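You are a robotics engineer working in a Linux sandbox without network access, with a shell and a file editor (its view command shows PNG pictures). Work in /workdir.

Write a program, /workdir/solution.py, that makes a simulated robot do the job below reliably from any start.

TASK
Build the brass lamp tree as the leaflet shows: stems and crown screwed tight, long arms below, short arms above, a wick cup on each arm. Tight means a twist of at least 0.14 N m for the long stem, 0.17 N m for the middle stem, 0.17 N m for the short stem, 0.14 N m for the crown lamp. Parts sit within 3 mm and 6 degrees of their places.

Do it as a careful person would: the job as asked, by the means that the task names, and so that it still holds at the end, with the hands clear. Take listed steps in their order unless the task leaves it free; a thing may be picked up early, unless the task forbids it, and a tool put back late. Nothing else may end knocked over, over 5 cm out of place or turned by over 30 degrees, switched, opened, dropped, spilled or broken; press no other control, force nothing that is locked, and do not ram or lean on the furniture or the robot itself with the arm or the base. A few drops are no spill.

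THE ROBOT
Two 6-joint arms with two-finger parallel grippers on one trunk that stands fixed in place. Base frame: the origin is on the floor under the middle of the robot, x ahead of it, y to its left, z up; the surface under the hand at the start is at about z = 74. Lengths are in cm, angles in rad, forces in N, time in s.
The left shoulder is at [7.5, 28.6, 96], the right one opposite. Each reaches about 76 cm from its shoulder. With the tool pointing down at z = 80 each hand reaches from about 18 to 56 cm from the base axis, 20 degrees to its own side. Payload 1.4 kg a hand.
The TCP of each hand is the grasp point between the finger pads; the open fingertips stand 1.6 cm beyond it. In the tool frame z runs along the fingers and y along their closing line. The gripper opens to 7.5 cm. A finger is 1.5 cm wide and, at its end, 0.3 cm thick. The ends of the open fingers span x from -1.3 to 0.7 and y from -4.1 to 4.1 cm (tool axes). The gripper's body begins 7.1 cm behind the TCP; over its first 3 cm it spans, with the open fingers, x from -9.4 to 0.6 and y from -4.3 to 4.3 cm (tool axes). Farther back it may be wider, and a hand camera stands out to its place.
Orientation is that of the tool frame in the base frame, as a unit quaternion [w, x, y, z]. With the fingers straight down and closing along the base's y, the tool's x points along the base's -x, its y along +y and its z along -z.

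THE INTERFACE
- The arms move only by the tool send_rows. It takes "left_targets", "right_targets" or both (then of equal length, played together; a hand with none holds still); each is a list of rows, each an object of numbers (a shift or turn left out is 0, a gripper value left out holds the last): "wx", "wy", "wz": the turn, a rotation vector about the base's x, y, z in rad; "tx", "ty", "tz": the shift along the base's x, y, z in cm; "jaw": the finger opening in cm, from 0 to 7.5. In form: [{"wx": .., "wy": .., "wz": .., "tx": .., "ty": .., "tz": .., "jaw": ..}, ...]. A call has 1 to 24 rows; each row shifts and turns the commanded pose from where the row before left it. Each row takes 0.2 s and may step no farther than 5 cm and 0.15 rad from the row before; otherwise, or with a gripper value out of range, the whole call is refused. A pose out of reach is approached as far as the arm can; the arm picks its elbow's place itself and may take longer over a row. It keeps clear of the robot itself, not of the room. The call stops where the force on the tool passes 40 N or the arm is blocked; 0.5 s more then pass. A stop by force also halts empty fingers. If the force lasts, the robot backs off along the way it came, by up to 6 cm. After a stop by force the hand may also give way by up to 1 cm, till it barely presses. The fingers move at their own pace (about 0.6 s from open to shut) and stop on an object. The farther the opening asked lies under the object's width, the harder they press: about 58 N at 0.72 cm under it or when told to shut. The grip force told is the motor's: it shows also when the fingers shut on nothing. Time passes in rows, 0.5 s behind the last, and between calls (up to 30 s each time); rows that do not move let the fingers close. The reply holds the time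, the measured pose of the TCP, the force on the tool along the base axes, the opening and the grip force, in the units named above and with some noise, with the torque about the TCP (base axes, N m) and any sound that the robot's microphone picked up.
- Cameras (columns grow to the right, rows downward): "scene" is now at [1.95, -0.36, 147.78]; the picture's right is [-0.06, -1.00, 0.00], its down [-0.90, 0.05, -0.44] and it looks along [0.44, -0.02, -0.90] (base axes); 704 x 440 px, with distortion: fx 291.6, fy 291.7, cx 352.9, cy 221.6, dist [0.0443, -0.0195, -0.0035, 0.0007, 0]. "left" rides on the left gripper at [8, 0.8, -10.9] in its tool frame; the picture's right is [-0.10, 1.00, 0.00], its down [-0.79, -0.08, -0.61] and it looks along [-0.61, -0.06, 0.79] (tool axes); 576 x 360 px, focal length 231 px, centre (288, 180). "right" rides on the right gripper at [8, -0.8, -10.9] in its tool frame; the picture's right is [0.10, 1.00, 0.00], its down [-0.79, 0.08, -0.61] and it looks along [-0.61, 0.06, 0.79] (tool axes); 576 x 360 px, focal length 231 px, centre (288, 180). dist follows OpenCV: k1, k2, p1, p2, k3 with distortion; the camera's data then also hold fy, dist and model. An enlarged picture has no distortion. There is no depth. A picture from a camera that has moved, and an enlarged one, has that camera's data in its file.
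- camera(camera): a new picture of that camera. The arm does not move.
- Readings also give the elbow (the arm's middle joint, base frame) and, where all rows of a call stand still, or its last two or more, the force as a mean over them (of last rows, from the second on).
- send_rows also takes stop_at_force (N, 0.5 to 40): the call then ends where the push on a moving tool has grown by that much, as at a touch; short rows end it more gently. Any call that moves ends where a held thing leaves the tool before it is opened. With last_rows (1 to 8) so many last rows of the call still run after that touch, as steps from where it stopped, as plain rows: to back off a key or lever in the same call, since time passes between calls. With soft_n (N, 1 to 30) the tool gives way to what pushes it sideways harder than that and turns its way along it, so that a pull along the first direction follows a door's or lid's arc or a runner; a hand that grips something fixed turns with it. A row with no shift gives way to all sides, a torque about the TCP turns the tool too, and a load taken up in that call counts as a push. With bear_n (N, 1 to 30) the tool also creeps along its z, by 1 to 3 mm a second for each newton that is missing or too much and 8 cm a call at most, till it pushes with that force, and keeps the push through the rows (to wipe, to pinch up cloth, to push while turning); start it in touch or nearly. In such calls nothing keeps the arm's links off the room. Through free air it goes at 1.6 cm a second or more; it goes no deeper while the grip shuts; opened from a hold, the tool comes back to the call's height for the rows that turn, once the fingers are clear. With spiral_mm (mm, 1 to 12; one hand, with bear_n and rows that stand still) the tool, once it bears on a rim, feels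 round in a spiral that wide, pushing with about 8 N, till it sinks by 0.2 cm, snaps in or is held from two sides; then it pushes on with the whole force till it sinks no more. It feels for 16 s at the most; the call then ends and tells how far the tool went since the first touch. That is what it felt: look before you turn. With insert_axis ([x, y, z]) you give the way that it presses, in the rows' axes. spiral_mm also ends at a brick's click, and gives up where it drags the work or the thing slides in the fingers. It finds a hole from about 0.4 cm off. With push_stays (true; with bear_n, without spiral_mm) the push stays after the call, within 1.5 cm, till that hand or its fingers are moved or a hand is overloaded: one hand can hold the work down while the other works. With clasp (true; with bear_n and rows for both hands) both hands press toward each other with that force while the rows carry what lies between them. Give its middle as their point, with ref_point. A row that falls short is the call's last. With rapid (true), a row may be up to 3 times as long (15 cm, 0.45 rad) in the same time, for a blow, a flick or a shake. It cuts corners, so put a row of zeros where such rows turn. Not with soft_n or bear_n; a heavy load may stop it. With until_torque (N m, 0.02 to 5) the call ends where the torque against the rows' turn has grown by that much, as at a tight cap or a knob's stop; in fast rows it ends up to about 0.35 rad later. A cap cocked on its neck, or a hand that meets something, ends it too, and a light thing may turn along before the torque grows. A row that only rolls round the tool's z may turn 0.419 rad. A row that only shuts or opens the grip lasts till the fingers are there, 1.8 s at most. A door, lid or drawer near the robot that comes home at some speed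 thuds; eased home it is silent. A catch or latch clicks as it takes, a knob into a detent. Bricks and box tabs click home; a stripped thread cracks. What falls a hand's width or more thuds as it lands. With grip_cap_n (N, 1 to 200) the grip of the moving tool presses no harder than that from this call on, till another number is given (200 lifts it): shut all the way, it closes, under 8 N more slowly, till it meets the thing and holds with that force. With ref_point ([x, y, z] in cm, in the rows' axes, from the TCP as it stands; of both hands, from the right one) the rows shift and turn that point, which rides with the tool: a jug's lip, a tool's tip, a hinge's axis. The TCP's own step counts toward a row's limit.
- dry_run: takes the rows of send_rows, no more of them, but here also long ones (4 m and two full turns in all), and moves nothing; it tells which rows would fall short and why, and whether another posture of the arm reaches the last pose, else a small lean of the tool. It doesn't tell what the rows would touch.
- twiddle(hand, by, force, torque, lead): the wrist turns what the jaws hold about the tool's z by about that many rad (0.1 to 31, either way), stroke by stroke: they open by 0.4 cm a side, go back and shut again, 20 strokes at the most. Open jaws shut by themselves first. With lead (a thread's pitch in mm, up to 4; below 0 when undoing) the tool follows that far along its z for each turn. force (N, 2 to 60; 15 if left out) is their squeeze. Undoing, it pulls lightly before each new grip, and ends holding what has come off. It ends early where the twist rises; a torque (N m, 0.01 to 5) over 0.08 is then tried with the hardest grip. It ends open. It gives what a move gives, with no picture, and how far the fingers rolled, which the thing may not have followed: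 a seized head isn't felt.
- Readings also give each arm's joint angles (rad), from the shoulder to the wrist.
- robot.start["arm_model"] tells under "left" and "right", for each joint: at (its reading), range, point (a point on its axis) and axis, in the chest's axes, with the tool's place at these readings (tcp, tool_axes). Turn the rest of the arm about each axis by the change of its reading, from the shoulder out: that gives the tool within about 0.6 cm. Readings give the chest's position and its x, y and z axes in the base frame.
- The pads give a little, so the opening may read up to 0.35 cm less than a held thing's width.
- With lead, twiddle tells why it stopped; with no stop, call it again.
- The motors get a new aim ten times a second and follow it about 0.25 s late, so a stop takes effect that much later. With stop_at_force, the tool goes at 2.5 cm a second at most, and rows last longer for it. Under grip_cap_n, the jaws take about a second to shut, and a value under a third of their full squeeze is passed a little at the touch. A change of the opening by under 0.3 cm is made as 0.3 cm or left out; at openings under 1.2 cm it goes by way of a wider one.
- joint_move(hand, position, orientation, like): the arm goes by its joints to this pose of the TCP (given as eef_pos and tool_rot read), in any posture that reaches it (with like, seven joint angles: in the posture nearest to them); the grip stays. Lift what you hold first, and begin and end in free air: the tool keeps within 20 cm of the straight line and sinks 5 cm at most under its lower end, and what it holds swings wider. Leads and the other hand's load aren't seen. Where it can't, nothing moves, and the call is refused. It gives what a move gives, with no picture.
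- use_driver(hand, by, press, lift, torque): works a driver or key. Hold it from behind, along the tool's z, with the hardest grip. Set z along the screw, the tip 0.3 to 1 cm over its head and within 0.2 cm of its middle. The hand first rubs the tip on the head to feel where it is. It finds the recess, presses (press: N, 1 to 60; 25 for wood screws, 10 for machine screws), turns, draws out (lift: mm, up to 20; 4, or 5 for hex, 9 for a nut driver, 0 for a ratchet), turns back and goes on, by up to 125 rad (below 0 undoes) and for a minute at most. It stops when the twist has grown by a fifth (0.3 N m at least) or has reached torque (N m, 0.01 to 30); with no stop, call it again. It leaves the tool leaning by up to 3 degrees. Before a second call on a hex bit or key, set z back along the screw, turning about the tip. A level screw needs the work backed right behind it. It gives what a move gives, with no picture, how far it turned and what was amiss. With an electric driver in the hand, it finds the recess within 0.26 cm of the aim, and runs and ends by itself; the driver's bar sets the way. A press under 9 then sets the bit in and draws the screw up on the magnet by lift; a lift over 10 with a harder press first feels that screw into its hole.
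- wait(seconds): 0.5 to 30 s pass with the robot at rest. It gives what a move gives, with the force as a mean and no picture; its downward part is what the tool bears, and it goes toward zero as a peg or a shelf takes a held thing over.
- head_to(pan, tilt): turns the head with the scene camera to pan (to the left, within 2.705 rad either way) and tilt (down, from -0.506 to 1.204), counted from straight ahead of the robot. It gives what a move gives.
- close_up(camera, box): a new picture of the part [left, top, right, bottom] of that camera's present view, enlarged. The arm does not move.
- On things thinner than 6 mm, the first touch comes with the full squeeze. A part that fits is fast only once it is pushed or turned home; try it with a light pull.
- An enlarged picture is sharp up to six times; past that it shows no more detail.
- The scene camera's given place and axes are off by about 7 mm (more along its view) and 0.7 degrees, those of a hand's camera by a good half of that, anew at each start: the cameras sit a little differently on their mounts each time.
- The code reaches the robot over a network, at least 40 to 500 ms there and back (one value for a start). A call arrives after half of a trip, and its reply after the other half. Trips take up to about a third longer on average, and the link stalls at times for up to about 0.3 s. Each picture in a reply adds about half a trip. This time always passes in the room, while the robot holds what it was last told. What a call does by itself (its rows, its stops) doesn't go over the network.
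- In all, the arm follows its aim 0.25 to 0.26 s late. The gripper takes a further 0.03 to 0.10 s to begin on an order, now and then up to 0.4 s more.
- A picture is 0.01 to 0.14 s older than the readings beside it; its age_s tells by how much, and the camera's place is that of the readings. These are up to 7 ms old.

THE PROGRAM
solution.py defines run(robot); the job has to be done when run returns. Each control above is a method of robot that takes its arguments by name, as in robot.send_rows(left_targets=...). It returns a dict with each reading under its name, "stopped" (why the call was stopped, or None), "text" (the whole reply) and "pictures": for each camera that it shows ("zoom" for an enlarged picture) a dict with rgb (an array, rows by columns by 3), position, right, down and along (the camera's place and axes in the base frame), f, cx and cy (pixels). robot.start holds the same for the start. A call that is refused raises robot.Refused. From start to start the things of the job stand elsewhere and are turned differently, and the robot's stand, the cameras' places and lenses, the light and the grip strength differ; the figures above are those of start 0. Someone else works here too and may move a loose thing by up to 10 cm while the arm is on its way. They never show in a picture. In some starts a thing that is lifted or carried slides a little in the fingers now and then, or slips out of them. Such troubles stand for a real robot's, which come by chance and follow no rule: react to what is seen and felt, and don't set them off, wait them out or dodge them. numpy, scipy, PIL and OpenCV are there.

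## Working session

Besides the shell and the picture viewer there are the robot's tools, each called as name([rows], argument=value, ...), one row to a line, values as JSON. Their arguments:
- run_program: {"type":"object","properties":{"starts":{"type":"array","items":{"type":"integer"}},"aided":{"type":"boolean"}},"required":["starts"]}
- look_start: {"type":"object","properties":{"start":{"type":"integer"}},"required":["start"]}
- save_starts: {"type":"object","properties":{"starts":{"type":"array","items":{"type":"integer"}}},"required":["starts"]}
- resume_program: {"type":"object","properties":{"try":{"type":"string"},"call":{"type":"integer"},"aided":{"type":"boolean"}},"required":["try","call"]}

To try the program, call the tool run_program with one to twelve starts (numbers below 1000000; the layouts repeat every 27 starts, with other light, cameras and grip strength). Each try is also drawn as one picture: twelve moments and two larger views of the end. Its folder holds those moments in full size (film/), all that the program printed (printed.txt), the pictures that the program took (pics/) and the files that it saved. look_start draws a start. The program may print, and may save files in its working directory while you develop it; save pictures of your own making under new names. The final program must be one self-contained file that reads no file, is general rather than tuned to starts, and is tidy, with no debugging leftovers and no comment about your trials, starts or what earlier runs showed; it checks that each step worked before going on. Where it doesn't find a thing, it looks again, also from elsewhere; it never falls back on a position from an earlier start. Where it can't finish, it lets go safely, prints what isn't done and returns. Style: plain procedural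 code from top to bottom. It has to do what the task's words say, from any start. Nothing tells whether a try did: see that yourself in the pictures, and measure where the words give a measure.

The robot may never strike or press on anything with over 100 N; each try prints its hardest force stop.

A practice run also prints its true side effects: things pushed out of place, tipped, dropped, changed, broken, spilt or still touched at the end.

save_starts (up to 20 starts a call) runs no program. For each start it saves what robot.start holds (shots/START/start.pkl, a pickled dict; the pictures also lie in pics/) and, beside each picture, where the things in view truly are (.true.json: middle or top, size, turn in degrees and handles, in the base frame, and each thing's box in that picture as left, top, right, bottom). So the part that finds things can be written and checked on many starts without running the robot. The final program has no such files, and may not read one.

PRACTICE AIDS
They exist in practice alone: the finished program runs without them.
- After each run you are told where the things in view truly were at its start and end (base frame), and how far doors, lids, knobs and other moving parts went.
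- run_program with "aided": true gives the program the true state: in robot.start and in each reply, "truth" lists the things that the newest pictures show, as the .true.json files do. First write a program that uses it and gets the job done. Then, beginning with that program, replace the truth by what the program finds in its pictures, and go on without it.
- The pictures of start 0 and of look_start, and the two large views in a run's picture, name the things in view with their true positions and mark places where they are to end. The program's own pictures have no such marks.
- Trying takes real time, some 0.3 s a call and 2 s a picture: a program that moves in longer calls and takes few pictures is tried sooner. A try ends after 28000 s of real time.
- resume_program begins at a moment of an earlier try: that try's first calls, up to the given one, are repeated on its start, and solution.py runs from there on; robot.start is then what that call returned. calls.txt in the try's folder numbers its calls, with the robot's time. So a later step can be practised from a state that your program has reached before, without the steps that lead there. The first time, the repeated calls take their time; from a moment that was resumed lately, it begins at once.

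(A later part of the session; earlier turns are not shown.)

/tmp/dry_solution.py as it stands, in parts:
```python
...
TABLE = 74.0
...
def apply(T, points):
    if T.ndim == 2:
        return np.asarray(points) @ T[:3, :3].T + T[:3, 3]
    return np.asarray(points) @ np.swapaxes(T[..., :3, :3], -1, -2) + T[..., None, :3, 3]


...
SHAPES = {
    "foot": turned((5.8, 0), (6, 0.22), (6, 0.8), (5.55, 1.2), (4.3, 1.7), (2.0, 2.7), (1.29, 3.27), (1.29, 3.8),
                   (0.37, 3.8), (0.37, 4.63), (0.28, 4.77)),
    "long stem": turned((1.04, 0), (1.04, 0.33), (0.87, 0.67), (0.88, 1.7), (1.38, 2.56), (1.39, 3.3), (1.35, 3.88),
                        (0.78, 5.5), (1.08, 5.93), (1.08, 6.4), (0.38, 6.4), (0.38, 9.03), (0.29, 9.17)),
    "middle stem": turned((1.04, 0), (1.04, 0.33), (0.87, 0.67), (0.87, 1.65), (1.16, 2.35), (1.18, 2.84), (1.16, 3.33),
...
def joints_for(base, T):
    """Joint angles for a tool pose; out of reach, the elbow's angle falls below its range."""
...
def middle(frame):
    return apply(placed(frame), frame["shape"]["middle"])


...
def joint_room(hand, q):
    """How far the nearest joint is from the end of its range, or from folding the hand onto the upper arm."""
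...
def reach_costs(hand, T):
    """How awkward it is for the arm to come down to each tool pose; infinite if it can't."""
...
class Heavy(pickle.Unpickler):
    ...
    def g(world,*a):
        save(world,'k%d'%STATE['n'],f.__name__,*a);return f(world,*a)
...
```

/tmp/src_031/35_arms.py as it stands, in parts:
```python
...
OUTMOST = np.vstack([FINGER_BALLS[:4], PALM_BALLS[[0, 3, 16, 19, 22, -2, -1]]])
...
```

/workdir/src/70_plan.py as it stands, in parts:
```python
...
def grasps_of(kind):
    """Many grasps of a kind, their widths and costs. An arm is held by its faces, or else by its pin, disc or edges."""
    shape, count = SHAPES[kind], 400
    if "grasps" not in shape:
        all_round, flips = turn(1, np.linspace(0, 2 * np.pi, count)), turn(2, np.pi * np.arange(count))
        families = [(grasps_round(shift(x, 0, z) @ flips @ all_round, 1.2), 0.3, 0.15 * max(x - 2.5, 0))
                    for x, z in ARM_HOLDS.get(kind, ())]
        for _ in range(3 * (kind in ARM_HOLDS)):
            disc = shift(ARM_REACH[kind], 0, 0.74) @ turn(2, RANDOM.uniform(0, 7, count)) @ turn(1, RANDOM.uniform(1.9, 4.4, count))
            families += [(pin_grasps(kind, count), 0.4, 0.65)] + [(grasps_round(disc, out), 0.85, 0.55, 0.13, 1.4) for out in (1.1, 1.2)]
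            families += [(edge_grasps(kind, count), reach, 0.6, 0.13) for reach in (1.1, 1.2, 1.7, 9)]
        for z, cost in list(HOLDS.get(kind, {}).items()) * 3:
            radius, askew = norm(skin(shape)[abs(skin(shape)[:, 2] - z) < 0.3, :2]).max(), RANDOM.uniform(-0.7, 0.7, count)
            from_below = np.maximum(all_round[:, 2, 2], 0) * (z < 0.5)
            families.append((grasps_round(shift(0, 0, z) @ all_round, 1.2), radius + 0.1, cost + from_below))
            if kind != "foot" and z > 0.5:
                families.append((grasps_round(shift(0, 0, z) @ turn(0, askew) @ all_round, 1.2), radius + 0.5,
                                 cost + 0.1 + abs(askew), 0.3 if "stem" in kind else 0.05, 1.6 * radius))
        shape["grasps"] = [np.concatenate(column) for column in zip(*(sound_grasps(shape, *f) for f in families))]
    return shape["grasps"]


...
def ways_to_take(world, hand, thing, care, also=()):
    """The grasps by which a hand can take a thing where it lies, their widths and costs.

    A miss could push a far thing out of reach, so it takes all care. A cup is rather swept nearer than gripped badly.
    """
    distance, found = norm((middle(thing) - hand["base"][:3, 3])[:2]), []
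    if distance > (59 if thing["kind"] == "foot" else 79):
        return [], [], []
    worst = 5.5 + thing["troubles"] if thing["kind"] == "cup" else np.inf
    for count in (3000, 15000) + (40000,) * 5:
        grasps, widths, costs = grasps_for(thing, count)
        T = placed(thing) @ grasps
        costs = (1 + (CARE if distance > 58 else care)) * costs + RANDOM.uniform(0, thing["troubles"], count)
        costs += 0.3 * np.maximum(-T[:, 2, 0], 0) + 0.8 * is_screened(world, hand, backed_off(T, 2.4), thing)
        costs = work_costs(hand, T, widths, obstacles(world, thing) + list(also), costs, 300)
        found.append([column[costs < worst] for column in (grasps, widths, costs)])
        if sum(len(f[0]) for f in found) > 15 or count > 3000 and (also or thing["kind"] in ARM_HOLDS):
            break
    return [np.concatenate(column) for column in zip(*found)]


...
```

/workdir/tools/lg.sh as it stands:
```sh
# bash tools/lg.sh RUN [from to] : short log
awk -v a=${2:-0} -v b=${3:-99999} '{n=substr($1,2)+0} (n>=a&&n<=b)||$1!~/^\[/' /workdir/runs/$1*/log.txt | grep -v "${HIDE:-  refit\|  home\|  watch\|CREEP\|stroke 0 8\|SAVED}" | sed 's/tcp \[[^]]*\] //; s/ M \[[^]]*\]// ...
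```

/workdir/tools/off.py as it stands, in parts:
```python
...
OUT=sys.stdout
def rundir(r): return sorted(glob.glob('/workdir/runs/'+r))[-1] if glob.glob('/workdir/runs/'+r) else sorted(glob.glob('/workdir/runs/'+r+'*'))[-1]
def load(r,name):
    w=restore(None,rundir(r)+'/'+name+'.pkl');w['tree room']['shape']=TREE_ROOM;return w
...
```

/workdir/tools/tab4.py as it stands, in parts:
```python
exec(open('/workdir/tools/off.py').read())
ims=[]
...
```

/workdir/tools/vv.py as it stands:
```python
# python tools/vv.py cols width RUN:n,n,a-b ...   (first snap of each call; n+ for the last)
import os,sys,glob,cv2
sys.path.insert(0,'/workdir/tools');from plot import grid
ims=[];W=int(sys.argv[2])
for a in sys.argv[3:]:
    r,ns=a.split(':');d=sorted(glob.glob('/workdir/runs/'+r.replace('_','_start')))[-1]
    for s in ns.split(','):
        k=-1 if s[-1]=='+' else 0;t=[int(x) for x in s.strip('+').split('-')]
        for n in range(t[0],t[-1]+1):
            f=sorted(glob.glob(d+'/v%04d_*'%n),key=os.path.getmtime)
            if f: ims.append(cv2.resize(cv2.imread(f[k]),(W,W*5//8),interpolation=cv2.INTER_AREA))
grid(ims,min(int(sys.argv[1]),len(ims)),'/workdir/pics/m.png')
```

View /workdir/pics/m.png

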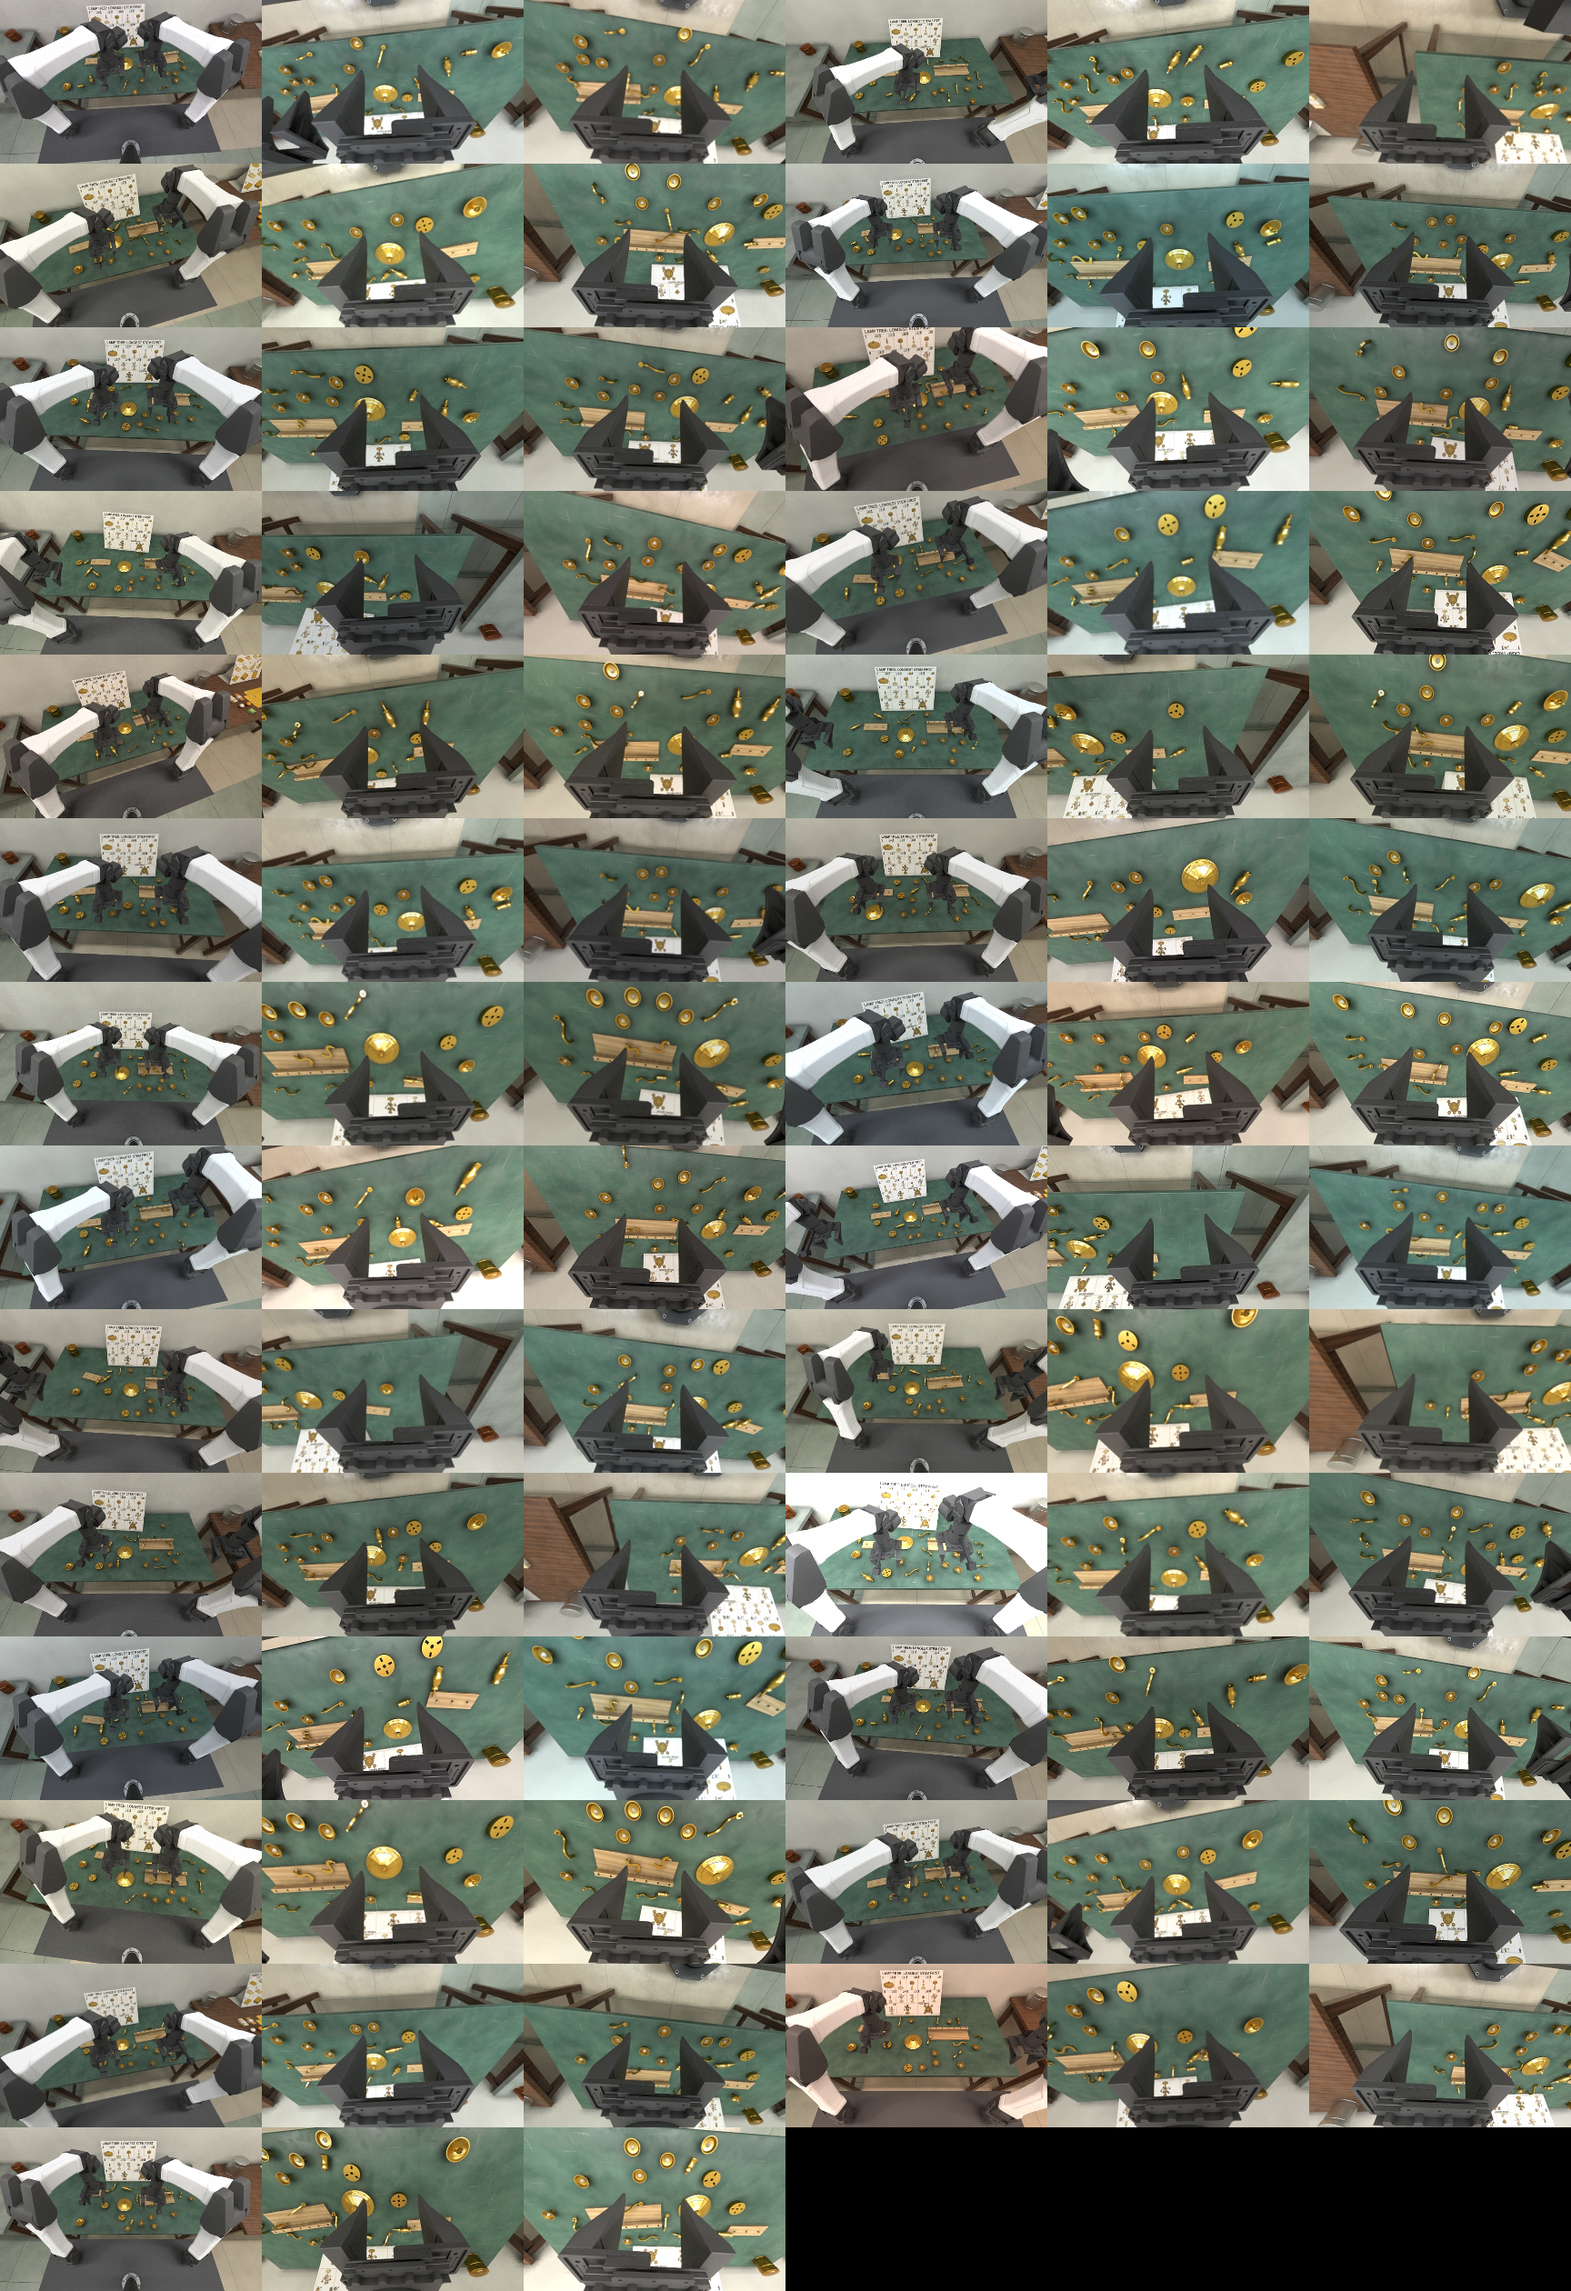

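```bash
cd /workdir && for s in 1039 1049 1066; do echo == $s; grep 'PICK\|SET DOWN\|SWEEP\|sweep\|TROUBLE\|jaw\|SOUND\|find hand' runs/033_start$s/log.txt | grep -v 'TROUBLE swept' | sed 's/  */ /g' | cut -c1-150; done
```

```text
== 1039
[54 90s] sweep 259 162 gain 6.5 [-6.7 -3.3 0. ]
[54 90s] SWEEP cup [ 78.7 -34.3 75.5] [-7.2 -3.4 0. ] lean 50
[58 101s] TROUBLE the cup is not where it was
[89 142s] sweep 34 12 gain -0.2 [0.2 0. 0. ]
[89 142s] SWEEP cup [ 81.4 -26.7 75.5] [-2.4 -7.6 0. ] lean 62
[137 216s] sweep 118 23 gain 0.0 [0. 0. 0.]
[137 216s] SWEEP cup [ 80.4 -26. 75.5] [-3. -7.4 0. ] lean 59
[172 272s] sweep 205 86 gain 0.0 [0. 0. 0.]
[172 272s] SWEEP cup [ 80.5 -26. 75.5] [-3.1 -7.4 0. ] lean 62
[217 340s] sweep 205 88 gain 0.0 [0. 0. 0.]
[217 340s] SWEEP cup [ 80.4 -26. 75.5] [ 0.2 -8. 0. ] lean 66
[261 418s] sweep 179 76 gain 0.0 [0. 0. 0.]
[261 418s] SWEEP cup [ 80.4 -26. 75.5] [ 1.9 -7.8 0. ] lean 63
[309 497s] sweep 206 78 gain 2.8 [-2.7 -7. 0. ]
[309 497s] SWEEP cup [ 80.4 -26. 75.5] [-3. -7.4 0. ] lean 56
[358 578s] sweep 199 85 gain 0.0 [0. 0. 0.]
[358 578s] SWEEP cup [ 80.3 -27.1 75.5] [-2.2 7.7 0. ] lean 59
[409 661s] sweep 258 113 gain 0.0 [0. 0. 0.]
[409 661s] SWEEP cup [ 80.2 -27.1 75.5] [ 0.1 -8. 0. ] lean 64
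[457 742s] sweep 211 96 gain 0.0 [0. 0. 0.]
[457 742s] SWEEP cup [ 80.2 -27.1 75.5] [ 0.3 -8. 0. ] lean 62
== 1049
[74 93s] sweep 235 125 gain 1.2 [-2.7 -6.8 0. ]
[74 93s] SWEEP cup [ 74.2 -42. 75.5] [-2.4 -7.6 0. ] lean 54
[128 178s] PICK the cup right [ 74.8 -47.3 75.5] up 1.00 w 3.89 lean 61 cost 4.91 elbow 0.65
[138 195s] jaw 3.8
[140 197s] SET DOWN [ 39. -40.4 74. ] up 1.00
[148 212s] PICK the middle stem right [ 63.3 -14. 75.1] up -0.04 w 2.16 lean 40 cost 2.19 elbow 0.99
[157 226s] jaw 2.08
[159 228s] SET DOWN [ 43.3 -48. 74. ] up 1.00
[167 244s] PICK the short stem left [65.1 22.6 75.1] up 0.03 w 2.16 lean 50 cost 1.64 elbow 1.01
[178 262s] jaw 2.06
[180 264s] SET DOWN [34.5 6.1 74. ] up 1.00
[188 279s] PICK the short arm right [ 67.9 -33.5 74.5] up 0.01 w 3.03 lean 34 cost 13.10 elbow 0.78
[202 302s] jaw 0.69
[202 302s] TROUBLE the fingers missed the short arm
[230 337s] PICK the short arm right [ 67.7 -32.5 74.5] up 0.01 w 3.03 lean 34 cost 13.45 elbow 0.84
[243 357s] jaw 0.73
[243 357s] TROUBLE the fingers missed the short arm
[271 388s] PICK the short arm right [ 68. -31.1 74.5] up 0.01 w 3.03 lean 34 cost 14.80 elbow 0.76
[288 414s] jaw 0.76
[288 414s] TROUBLE the fingers missed the short arm
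[322 454s] sweep 615 214 gain 4.1 [-4.6 6.3 0. ]
[322 454s] SWEEP short arm [ 68.4 -29.8 74.5] [-2.8 7.5 0. ] lean 43
[367 522s] sweep 502 165 gain -1.3 [-0.1 7.6 0. ]
[367 522s] SWEEP short arm [ 66.6 -23. 74.5] [-0.2 8. 0. ] lean 52
[370 532s] find hand 0.88 [354. 217. 0.] [ 0.1 -2.2 2.2 0. -0.1 -0.1]
[404 576s] sweep 515 198 gain 1.0 [-2.5 7.5 0. ]
[404 576s] SWEEP short arm [ 66.5 -22.9 74.5] [-2.7 7.5 0. ] lean 36
[446 638s] PICK the short arm right [ 65.1 -15.9 74.5] up 0.01 w 0.92 lean 27 cost 15.97 elbow 0.59
[453 651s] TROUBLE the right arm was stopped: stopped in row 4 (right hand): the force on the tool passed its limit at 40 N (the readings are from aft
[477 677s] sweep 576 272 gain 6.8 [-7.1 0.4 0. ]
[477 677s] SWEEP short arm [ 65.3 -15.9 74.4] [-8. 0.5 0. ] lean 48
[517 735s] PICK the cup right [ 70.3 -23.7 75.5] up 1.00 w 3.90 lean 48 cost 1.50 elbow 1.02
[527 752s] jaw 3.8
[529 755s] SET DOWN [ 32.9 -52.5 74. ] up 1.00
[537 769s] PICK the three-slot hub left [67.7 8.3 74.9] up 1.00 w 5.00 lean 50 cost 1.99 elbow 1.06
[550 791s] jaw 4.83
[552 794s] SET DOWN [38.6 10.8 74. ] up 1.00
== 1066
[57 74s] sweep 214 148 gain 7.7 [-7.6 2.1 0. ]
[57 74s] SWEEP cup [ 77.3 -35.5 75.5] [-7.7 2.2 0. ] lean 54
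[96 125s] PICK the cup right [ 75.3 -35.7 75.5] up 0.41 w 3.90 lean 51 cost 4.00 elbow 0.65
[108 141s] jaw 3.54
[110 144s] SET DOWN [ 44.8 -21.6 74. ] up 1.00
[118 157s] PICK the long arm right [ 59.3 -47.3 75.4] up 0.99 w 1.50 lean 35 cost 1.95 elbow 1.13
[130 174s] jaw 1.32
[132 176s] SET DOWN [ 45.4 -39.7 75.8] up 0.99
[140 188s] PICK the long arm right [ 63.6 -23.3 75.2] up 0.99 w 0.50 lean 43 cost 1.79 elbow 1.08
[152 204s] jaw 0.43
[154 206s] SET DOWN [45.7 -5.8 75.8] up 0.99
[162 219s] PICK the three-slot hub left [64.4 16.9 74.8] up 1.00 w 5.00 lean 47 cost 1.64 elbow 1.31
[172 234s] jaw 4.89
[174 237s] SET DOWN [ 46.1 -14.8 74. ] up 1.00
[192 267s] TROUBLE the three-slot hub did not stay as it was set down
[234 314s] PICK the cup right [ 67.1 -12.6 75.5] up 1.00 w 3.90 lean 48 cost 1.48 elbow 1.07
[246 331s] jaw 3.54
[248 333s] SET DOWN [ 45.2 -20.9 74. ] up 1.00
[263 355s] TROUBLE the cup did not stay as it was set down
[296 389s] PICK the long arm left [66.2 6.2 75.4] up 0.99 w 1.50 lean 49 cost 5.16 elbow 1.19
[306 406s] jaw 1.35
[308 408s] SET DOWN [33.6 10.1 75.8] up 0.99
```

```bash
cd /workdir && HIDE='SAVED\|restate\|CREEP' W=150 bash tools/lg.sh 033_start1039 54 60;  HIDE='SAVED\|restate\|CREEP' W=150 bash tools/lg.sh 033_start1066 57 72; HIDE='SAVED\|restate\|CREEP' W=150 bash tools/lg.sh 033_start1066 174 193; HIDE='SAVED\|restate\|CREEP' W=150 bash tools/lg.sh 033_start1066 248 263; python tools/vv.py 3 600 033_1039:58,77+,80+ 033_1066:177-192,250-263
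```

```text
[54 90s] SITE right [ 34.8 -40.8] D 31.0 crowd 2.2 cost 10.2
[54 90s] sweep 259 162 gain 6.5 [-6.7 -3.3 0. ]
[54 90s] SWEEP cup [ 78.7 -34.3 75.5] [-7.2 -3.4 0. ] lean 50
[58 101s] thing cup 1 0.00 first 0.02 n 2 [0. 0. 0.] [0. 0. 0.]
[58 101s] TROUBLE the cup is not where it was
[57 74s] SITE right [ 31.8 -52.8] D 35.8 crowd 1.6 cost 9.9
[57 74s] sweep 214 148 gain 7.7 [-7.6 2.1 0. ]
[57 74s] SWEEP cup [ 77.3 -35.5 75.5] [-7.7 2.2 0. ] lean 54
[61 85s] thing cup 1 0.71 first 0.72 n 1 [-0.3 1.1 0.6] [ 1. -6. -0.]
[62 87s] home 1 [ 9.5 -4.1 -0.3] -> [-0.6 -0.9 -2.8] [3. 7. 8.]
[63 87s] thing cup 1 0.70 first 0.70 n 1 [-0.2 0.5 -0.7] [-1. 2. 1.]
[64 88s] home 1 [ 8.1 3.2 -10.6] -> [ 0.9 -0.5 0.3] [1. 7. 1.]
[66 91s] home 1 [ 0.2 -1.2 -2. ] -> [ 0.1 0.8 -0.3] [2. 6. 7.]
[70 102s] TROUBLE swept
[174 237s] thing three-slot hub 1 0.92 first 0.93 n 1 [-0.5 0.1 0. ] [3. 2. 3.]
[174 237s] SET DOWN [ 46.1 -14.8 74. ] up 1.00
[180 249s] thing three-slot hub 1 0.88 first 0.88 n 1 [-0. 0. 0.] [2. 0. 1.]
[188 259s] home 7 [ -5.9 6.4 -21.3] -> [ -7.1 9.8 -17.6] [44. 32. 10.]
[192 267s] thing three-slot hub 1 0.13 first 0.14 n 3 [0. 0. 0.] [0. 0. 0.]
[192 267s] TROUBLE the three-slot hub did not stay as it was set down
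[248 333s] thing cup 1 0.71 first 0.72 n 1 [-1.1 0.2 -0.5] [-5. 15. 5.]
[248 333s] SET DOWN [ 45.2 -20.9 74. ] up 1.00
[251 337s] thing cup 1 0.70 first 0.70 n 1 [ 0.1 -0.1 -0.4] [ 2. -6. -3.]
[259 348s] home 7 [ -5.7 1.2 -14. ] -> [ -8.4 1.9 -10.1] [27. 55. 14.]
[263 355s] thing cup 1 0.21 first 0.18 n 3 [0. 0. 0.] [0. 0. 0.]
[263 355s] TROUBLE the cup did not stay as it was set down
```

View /workdir/pics/m.png

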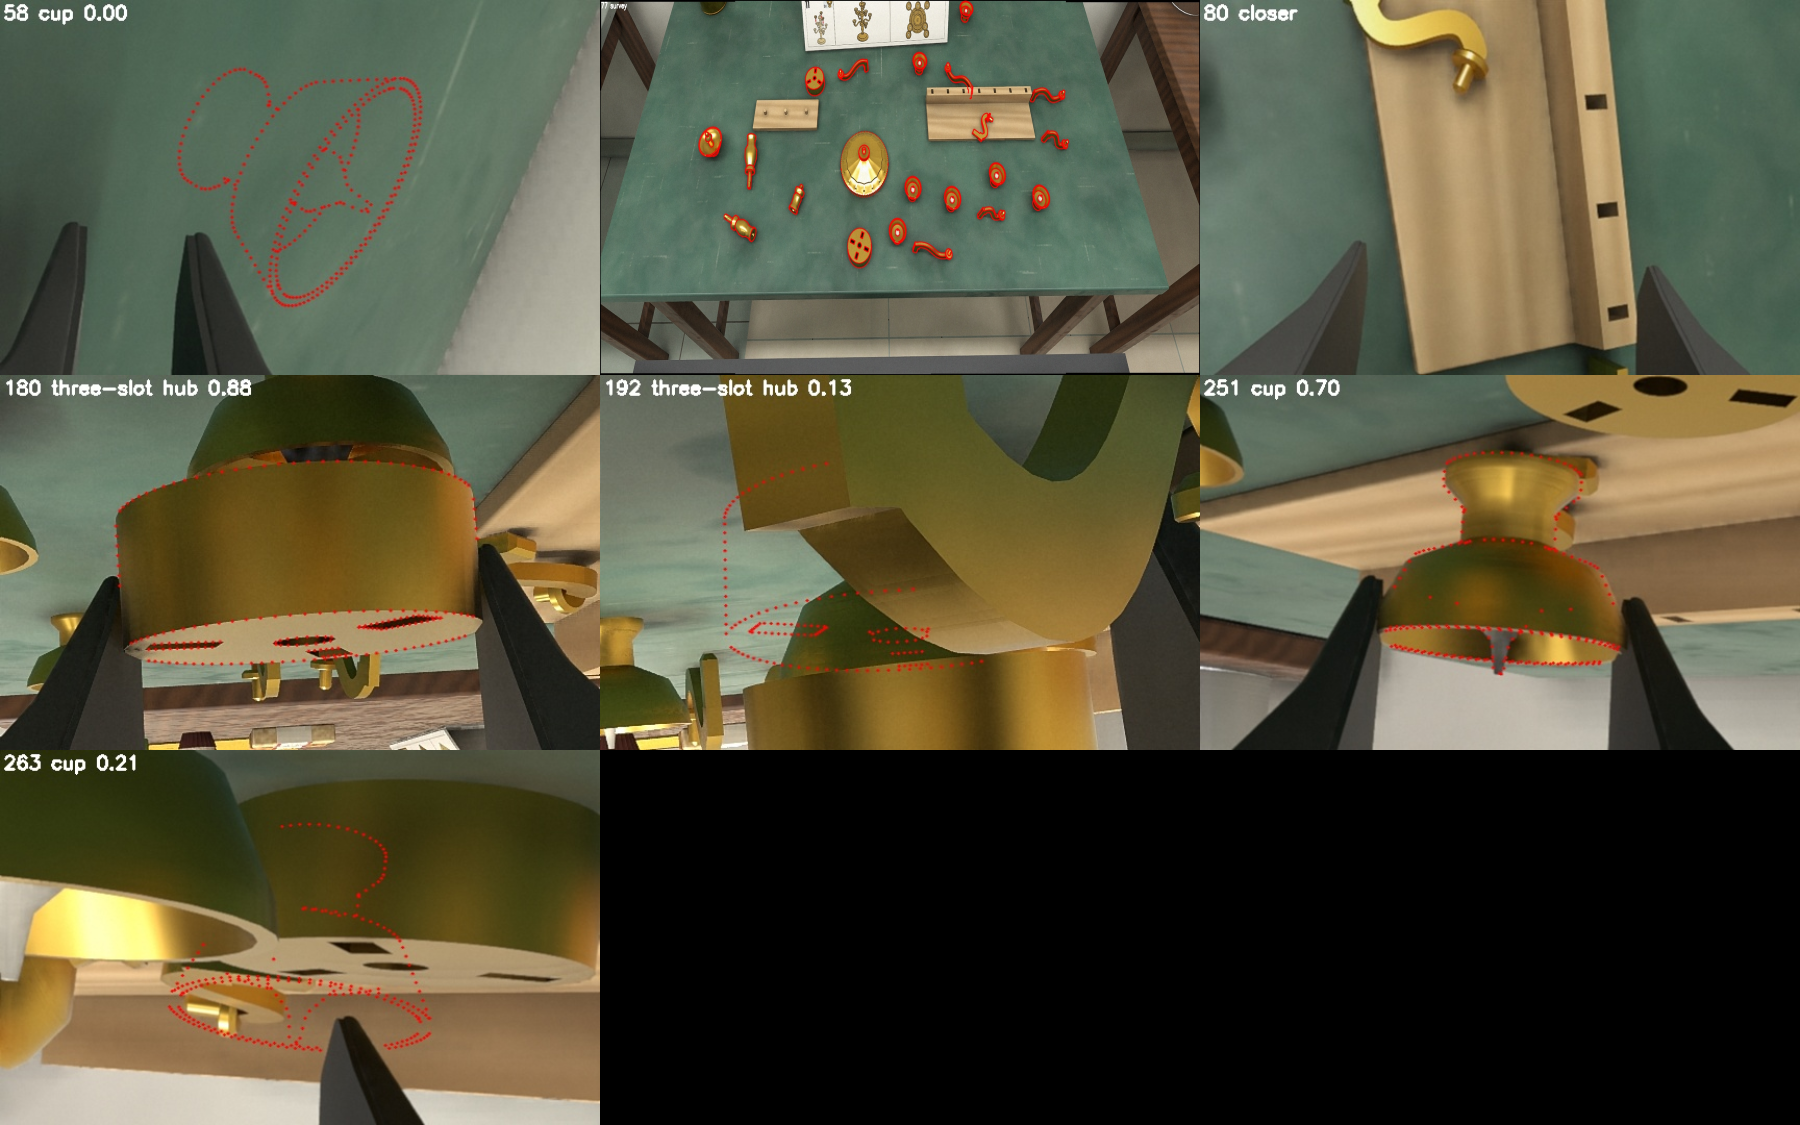

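```bash
cd /workdir && HIDE='SAVED\|restate\|CREEP' W=330 bash tools/lg.sh 033_start1049 446 453; HIDE='SAVED\|restate\|CREEP' W=330 bash tools/lg.sh 033_start1071 464 466 | tail -2; cat > tools/fa.py <<'E'
exec(open('/workdir/tools/off.py').read())
import inspect,re
w=load('033_start1071','t167')
w=load('033_start1071',sorted(glob.glob(rundir('033_start1071')+'/w*.pkl'),key=os.path.getmtime)[-3].split('/')[-1][:-4])
t=max(w['loose'],key=lambda t:middle(t)[0]);print(t['kind'],middle(t),t['T'].round(2),file=OUT);t['troubles']=0
src=open('/workdir/src/70_plan.py').read()
for n in (400,400,2000):
    exec(src.replace('SHAPES[kind], 400','SHAPES[kind], %d'%n).replace('(3000, 15000)','(3000, %d)'%(n*40)))
    SHAPES['short arm'].pop('grasps',None);t0=time.time();g=grasps_of('short arm');print(n,len(g[0]),time.time()-t0,file=OUT)
    for h in w['hands'].values():
        t0=time.time();g,wd,c=ways_to_take(w,h,t,0);o=np.argsort(c)[:5];print(h['side'],len(g),[(round(c[i],1),round(wd[i],2),round(joints_for(h['base'],t['T']@g[i])[2],2),apply(g[i],(0,0,1.2)).round(1).tolist()) for i in o],time.time()-t0,file=OUT)
E
timeout 500 python tools/fa.py | sed 's/np.float..//g'
```

```text
[446 638s] refit cam right 0.83 [0. 0.5 2.9] [-0. -3. -1.]
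[446 638s] closer short arm [ 65.1 -15.9 74.5] 0.84 [0.73 0.75] [283. 278.] low 73.96
[446 638s] closer short arm [ 65.1 -15.9 74.5] 0.84 [0.75 0.75] [283. 278.] low 73.94
[446 638s] PICK the short arm right [ 65.1 -15.9 74.5] up 0.01 w 0.92 lean 27 cost 15.97 elbow 0.59
[449 646s] thing short arm 1 0.81 first 0.82 n 1 [ 0.4 2.1 -0.3] [-2. 23. 9.]
[451 649s] home 2 [ 0.8 3.6 -8.5] -> [-1.6 1.1 -3.4] [-4. 12. 5.]
[452 649s] thing short arm 1 0.68 first 0.15 n 2 [ 4.2 -4.8 2.3] [ 6. 2. -5.]
[453 651s] STOPPED send_rows stopped in row 4 (right hand): the force on the tool passed its limit at 40 N (the readings are from after the stop); the commanded pose is now the measured one
[453 651s] TROUBLE the right arm was stopped: stopped in row 4 (right hand): the force on the tool passed its limit at 40 N (the readings are from after the stop); the commanded pose is now the measured one
[466 692s] STOPPED send_rows stopped in row 11 (right hand): the force on the tool passed its limit at 40 N (the readings are from after the stop); the commanded pose is now the measured one
[466 692s] TROUBLE the right arm was stopped: stopped in row 11 (right hand): the force on the tool passed its limit at 40 N (the readings are from after the stop); the commanded pose is now the measured one
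short arm [73.102 -2.958 75.18 ] [[-0.28 -0.96 -0.08 73.8 ]
 [ 0.92 -0.29  0.26 -5.23]
 [-0.27 -0.    0.96 75.77]
 [ 0.    0.    0.    1.  ]]
400 2933 0.28287196159362793
left 0 [] 0.04874849319458008
right 0 [] 0.03481101989746094
400 2965 0.23947572708129883
left 0 [] 0.031865596771240234
right 0 [] 0.04194831848144531
2000 14864 2.2576701641082764
left 0 [] 0.18744134902954102
right 0 [] 0.14147496223449707
```

```bash
cd /workdir && cat src/35_arms.py | sed -n 1,111p | grep -v '^$' | cut -c1-170 | head -100; cat >> tools/fa.py <<'E'
g,wd,c=grasps_of('short arm');print(w['fixtures'][0]['T'].round(2),file=OUT)
for h in w['hands'].values():
    r=reach_costs(h,t['T']@g);i=np.flatnonzero(np.isfinite(r));print(h['side'],h['base'][:3,3],len(i),np.sort(r)[:5],file=OUT)
    q=joints_for(h['base'],t['T']@g);T=t['T']@g;ok=(joint_room(h,q)>0)&np.all(T[:, 2, :3] @ OUTMOST[:, :3].T + T[:, 2, 3:] > TABLE + 1.1 * OUTMOST[:, 3], 1);print(ok.sum(),q[ok][np.argsort(-q[ok][:,2])[:6]].round(2),file=OUT)
E
timeout 500 python tools/fa.py | sed 's/np.float..//g' | tail -22
```

```text
# ---------------------------------------------------------------- the robot's arms
# Joints: base turn, shoulder, elbow, wrist pitch, wrist yaw, roll.
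LOWEST = np.array([-2.5, -1.536, 0.30, -1.536, -1.536, -2.059])
HIGHEST = np.array([2.5, 2.06, 3.054, 1.536, 1.536, 2.059])
UPPER_ARM, FOREARM, FOREARM_BEND, WRIST = 26.4, 25.224, 0.2402, 7.4
WRIST_TO_TCP = np.array([4.4, 0, 16.63])
JOINT_AXES = np.array([(0, 0, 1), (0, 1, 0), (0, 1, 0), (0, 1, 0), (-1, 0, 0), (0, 0, 1)], float)
SHOULDERS = {side: shift(6, 30 * sign, 96) for side, sign in SIDE.items()}
WIDE_OPEN = 7.5
def links(base, q):
    """The frames of the six joints and of the tool."""
    q = np.asarray(q, float)
    frames = [base @ turn(2, q[..., 0])]
    for step in (shift(2, 0, 0) @ turn(1, q[..., 1]), shift(0, 0, UPPER_ARM) @ turn(1, q[..., 2] - FOREARM_BEND),
                 shift(0, 0, FOREARM) @ turn(1, q[..., 3] + FOREARM_BEND), shift(0, 0, WRIST) @ turn(0, -q[..., 4]),
                 turn(2, q[..., 5]), shift(*WRIST_TO_TCP)):
        frames.append(frames[-1] @ step)
    return frames
def forward(base, q):
    return links(base, q)[-1]
def joints_for(base, T):
    """Joint angles for a tool pose; out of reach, the elbow's angle falls below its range."""
    T = inverse(base) @ T
    wrist = T[..., :3, 3] - T[..., :3, :3] @ WRIST_TO_TCP
    azimuth = np.arctan2(wrist[..., 1], wrist[..., 0])
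    R = turn(2, -azimuth) @ T
    pitch = np.arctan2(R[..., 0, 2], R[..., 2, 2]) % (2 * np.pi)
    out, up = norm(wrist[..., :2]) - 2 - WRIST * np.sin(pitch), wrist[..., 2] - WRIST * np.cos(pitch)
    cosine = (out ** 2 + up ** 2 - UPPER_ARM ** 2 - FOREARM ** 2) / (2 * UPPER_ARM * FOREARM)
    bend = np.arccos(np.clip(cosine, -1, 1)) - np.maximum(cosine - 1, 0)
    shoulder = np.arctan2(out, up) - np.arctan2(FOREARM * np.sin(bend), UPPER_ARM + FOREARM * np.cos(bend))
    return np.stack([azimuth, shoulder, bend + FOREARM_BEND, pitch - shoulder - bend - FOREARM_BEND,
                     np.arcsin(np.clip(R[..., 1, 2], -1, 1)), np.arctan2(R[..., 1, 0], R[..., 1, 1])], -1)
def jacobian(base, q):
    frames = links(base, q)
    axes = [frame[..., :3, :3] @ axis for frame, axis in zip(frames, JOINT_AXES)]
    return np.stack([np.concatenate([np.cross(axis, (frames[-1] - frame)[..., :3, 3]), axis], -1)
                     for frame, axis in zip(frames, axes)], -1)
def finger_balls():
    """Balls (x, y, z, radius) that fill a shut finger on the tool's +y side."""
    balls = []
    for z in (1.45, 1.1, 0.7, 0.25, -0.3, -0.95, -1.7, -2.6, -3.7, -5.0, -6.4):
        radius = np.interp(z, (-5, -2.9, -1.35, 1.5), (1.05, 0.62, 0.34, 0.15))
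        back = np.interp(z, (-5, -4, -3, 0.12, 1.55), (-9.4, -6.3, -4.6, -1.85, -0.65))
        xs = np.linspace(back + radius, 0.68 - radius, int((0.68 - back) / (2 * radius + 0.08)) + 1)
        balls += [(x, radius, z, radius) for x in xs]
    return np.array(balls)
FINGER_BALLS = finger_balls()
PALM_BALLS = np.array([(x, y, -8.3, 1.4) for x in np.linspace(-8.2, -0.7, 5) for y in np.linspace(-3.1, 3.1, 4)]
                      + [(-4.4, 0, z, 3.1) for z in (-10.5, -13)] + [(-4.4, 0, -16.6, 3.8)]
                      + [(x, 0, -11.8, 1.1) for x in np.arange(-0.5, 7, 1.4)] + [(7.7, y, -12.5, 2.05) for y in (-0.7, 0.7)])
OUTMOST = np.vstack([FINGER_BALLS[:4], PALM_BALLS[[0, 3, 16, 19, 22, -2, -1]]])
LINK_BALLS = {1: np.array([(0, 0, z, 4.8) for z in np.arange(2, 28, 4.0)]),
              2: np.array([(-5.8 * (1 - z / FOREARM), 0, z, 4.3) for z in np.arange(1, 26, 3.0)]),
              3: np.array([(0, 0, 3.7, 3.9), (-3.8, 0, 3.5, 3.4), (-4, 0, WRIST, 3.5), (-7, 0, WRIST, 3.5)])}
FINGER_EDGE = np.array([(-4.5, 0.16, -2.99), (-1.79, 0, 0.12), (-0.66, 0.01, 1.46), (-0.49, 0.01, 1.57),
                        (0.48, 0.01, 1.55), (0.59, 0.24, 1.48), (0.69, 0.67, -1.35), (0.76, 1.24, -2.93),
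                        (0.78, 2.1, -5.04)])
def gripper_balls(jaw):
    finger = FINGER_BALLS + np.asarray(jaw)[..., None, None] * [0, 0.5, 0, 0]
    palm = np.broadcast_to(PALM_BALLS, np.shape(jaw) + PALM_BALLS.shape)
    return np.concatenate([finger, finger * [1, -1, 1, 1], palm], -2)
def carry_balls(T, balls):
    centres = apply(T, balls[..., :3])
    return np.concatenate([centres, np.broadcast_to(balls[..., 3:], centres.shape[:-1] + (1,))], -1)
def arm_balls(base, q):
    frames = links(base, q)
    return np.concatenate([carry_balls(frames[k], balls) for k, balls in LINK_BALLS.items()], -2)
def ball_shape(balls):
    centre = balls[:, :3].mean(0)
    return {"solids": [], "balls": balls, "middle": centre, "radius": np.max(norm(balls[:, :3] - centre) + balls[:, 3]),
            "box": np.array([(balls[:, :3] - balls[:, 3:]).min(0), (balls[:, :3] + balls[:, 3:]).max(0)])}
def finger_outlines():
    """The edges of the open fingers that stand out against the room in their own camera."""
    rows = []
    for mirror in ((1, 1, 1), (1, -1, 1)):
        line = (FINGER_EDGE + [0, WIDE_OPEN / 2, 0]) * mirror
        rows += [edge_rows(a + fractions(norm(b - a), 0.15)[:, None] * (b - a), unit(b - a), UP, -UP)
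                 for a, b in zip(line, line[1:])]
    return {"solids": [], "edges": np.vstack(rows), "middle": np.zeros(3), "radius": 8}
def camera_mount(side):
    along, right = unit([-0.609, -0.0595 * SIDE[side], 0.791]), unit([-0.0972 * SIDE[side], 0.9953, 0])
    down = unit(np.cross(along, right))
    return pose(np.c_[np.cross(down, along), down, along], (8.0, 0.78 * SIDE[side], -10.93))
short arm [73.102 -2.958 75.18 ] [[-0.28 -0.96 -0.08 73.8 ]
 [ 0.92 -0.29  0.26 -5.23]
 [-0.27 -0.    0.96 75.77]
 [ 0.    0.    0.    1.  ]]
400 2933 0.3227713108062744
left 0 [] 0.05361127853393555
right 0 [] 0.0364534854888916
400 2965 0.2653160095214844
left 0 [] 0.0344851016998291
right 0 [] 0.032074689865112305
2000 14864 2.4365832805633545
left 0 [] 0.20397543907165527
right 0 [] 0.17740368843078613
[[ 0.99  0.11  0.   79.81]
 [-0.11  0.99  0.    9.49]
 [ 0.    0.    1.   74.  ]
 [ 0.    0.    0.    1.  ]]
left [ 7.187 31.277 95.92 ] 0 [inf inf inf inf inf]
0 []
right [  6.29  -28.932  95.921] 0 [inf inf inf inf inf]
0 []
```

```bash
cd /workdir && cat tools/ed.py; sed -n 123,140p src/40_fit.py; grep -n "def colours_at" -A14 src/40_fit.py; grep -n "make_view\|\"lens\"" src/*.py exp/*.py | cut -c1-170; cat exp/e9.py build.sh
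```

```text
import glob
def sub(a,b,count=1):
    hits=[p for p in sorted(glob.glob('/workdir/src/*.py')) if a in open(p).read()]
    assert len(hits)==1 and (count!=1 or open(hits[0]).read().count(a)==1),(hits,a)
    s=open(hits[0]).read();open(hits[0],'w').write(s.replace(a,b))
def fn(name,text):
    "replace the top-level function of that name by text"
    import re
    hits=[p for p in sorted(glob.glob('/workdir/src/*.py')) if '\ndef %s('%name in open(p).read()];assert len(hits)==1,(name,hits)
    s=open(hits[0]).read();i=s.index('\ndef %s('%name)+1;m=re.search(r'\n\n\n(?=\S|$)',s[i:]);j=i+m.end()
    open(hits[0],'w').write(s[:i]+(text.strip('\n')+'\n\n\n' if text else '')+s[j:])
def contrast(a, b):
    change = a - b
    grey = (change[..., 0] + change[..., 1] + change[..., 2]) / 3
    brightness = (a[..., 1] + b[..., 1]) / 2
    return np.sqrt((grey ** 2 + 1.5 * norm(change - grey[..., None]) ** 2) * 100 / (brightness + 20))


def edge_strength(inner, outer, beyond, along, is_rim):
    """0 to 1: how much colours look like the sides of an edge; a rim is yellow within, but not beyond."""
    strength = np.maximum(contrast(inner, outer) - 0.8 * along - 1.5, 0)
    fall = np.clip((yellowness(inner) - yellowness(outer)) / 0.2 + 0.4, 0, 1)
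    plain = np.clip((0.55 - yellowness(beyond)) / 0.15, 0, 1)
    return strength / (strength + 8) * np.where(is_rim, 0.2 + 0.8 * fall * plain, np.float32(0.75))


def edge_candidates(view, pixels, normals, is_rim, spread):
    """Offsets along each normal at which the picture has an edge, and those edges' strengths."""
    step = max(1.0, spread / 2.5)
106:def colours_at(view, pixels, step):
107-    """Colours at pixels (rows by columns by 2), from a copy of the picture as coarse as step."""
108-    level = int(np.clip(np.log2(max(step, 1)) + 0.4, 0, 4))
109-    levels = view["levels"]
110-    for k in range(level + 1):
111-        if k not in levels:
112-            levels[k] = cv2.pyrDown(levels[k - 1]) if k else cv2.GaussianBlur(view["rgb"], (0, 0), 0.6)
113-    where = (pixels / 2 ** level).astype(np.float32)
114-    return cv2.remap(levels[level], where, None, cv2.INTER_LINEAR, borderMode=cv2.BORDER_REPLICATE).astype(np.float32)
115-
116-
117-def yellowness(rgb):
118-    """About 0.7 on brass, 0.35 on wood and 0 on the table, the leaflet and the robot."""
119-    warm = (rgb[..., 0] + rgb[..., 1]) / 2
120-    return (warm - rgb[..., 2]) / (warm + 6)
src/40_fit.py:21:def make_view(picture, camera):
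src/60_motion.py:48:    hand["camera"] = {"T": camera_mount(side), "parent": hand, "name": side, "lens": robot.start["pictures"][side]}
src/65_look.py:21:    lens = camera["lens"]
src/65_look.py:30:    return np.array(camera["lens"]["rgb"].shape[1::-1])
src/65_look.py:47:    spare = border * camera["lens"]["f"] / norm(points - placed(camera)[:3, 3]).min()
src/65_look.py:49:    return make_view(enlarged(world, camera, (pixels.min(0) + pixels.max(0) - size) / 2, size), camera)
src/65_look.py:53:    return make_view(world["robot"].camera(camera=camera["name"])["pictures"][camera["name"]], camera)
src/65_look.py:63:    return make_view(stitched([enlarged(world, camera, (u, v), size) for v in lines for u in columns]), camera)
src/65_look.py:159:    views = [whole_view(world, camera), make_view(enlarged(world, camera, (178, 110), np.array([220, 138])), camera)]
src/75_setup.py:103:    world.update(scene={"T": pose(axes, lens["position"]), "name": "scene", "lens": lens}, loose=[])
exp/dbg.py:30:_make_view=make_view
exp/dbg.py:31:def make_view(p,c): return dict(_make_view(p,c),n=STATE['n'])
LIMIT=4300; MOST_TROUBLES=12; trial=_run
cd /workdir
if [ -n "$1" ]; then cat src/[0-9]*.py exp/dog.py exp/log.py exp/dbg.py "$@" > solution.py
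else cat src/[0-9]*.py | grep -v '# DEV$' | python -c "import sys;print(sys.stdin.read().rstrip())" > solution.py; fi
python -m py_compile solution.py
cat src/[0-9]*.py exp/dog.py exp/log.py exp/dbg.py exp/e9.py > /tmp/dry_solution.py
```

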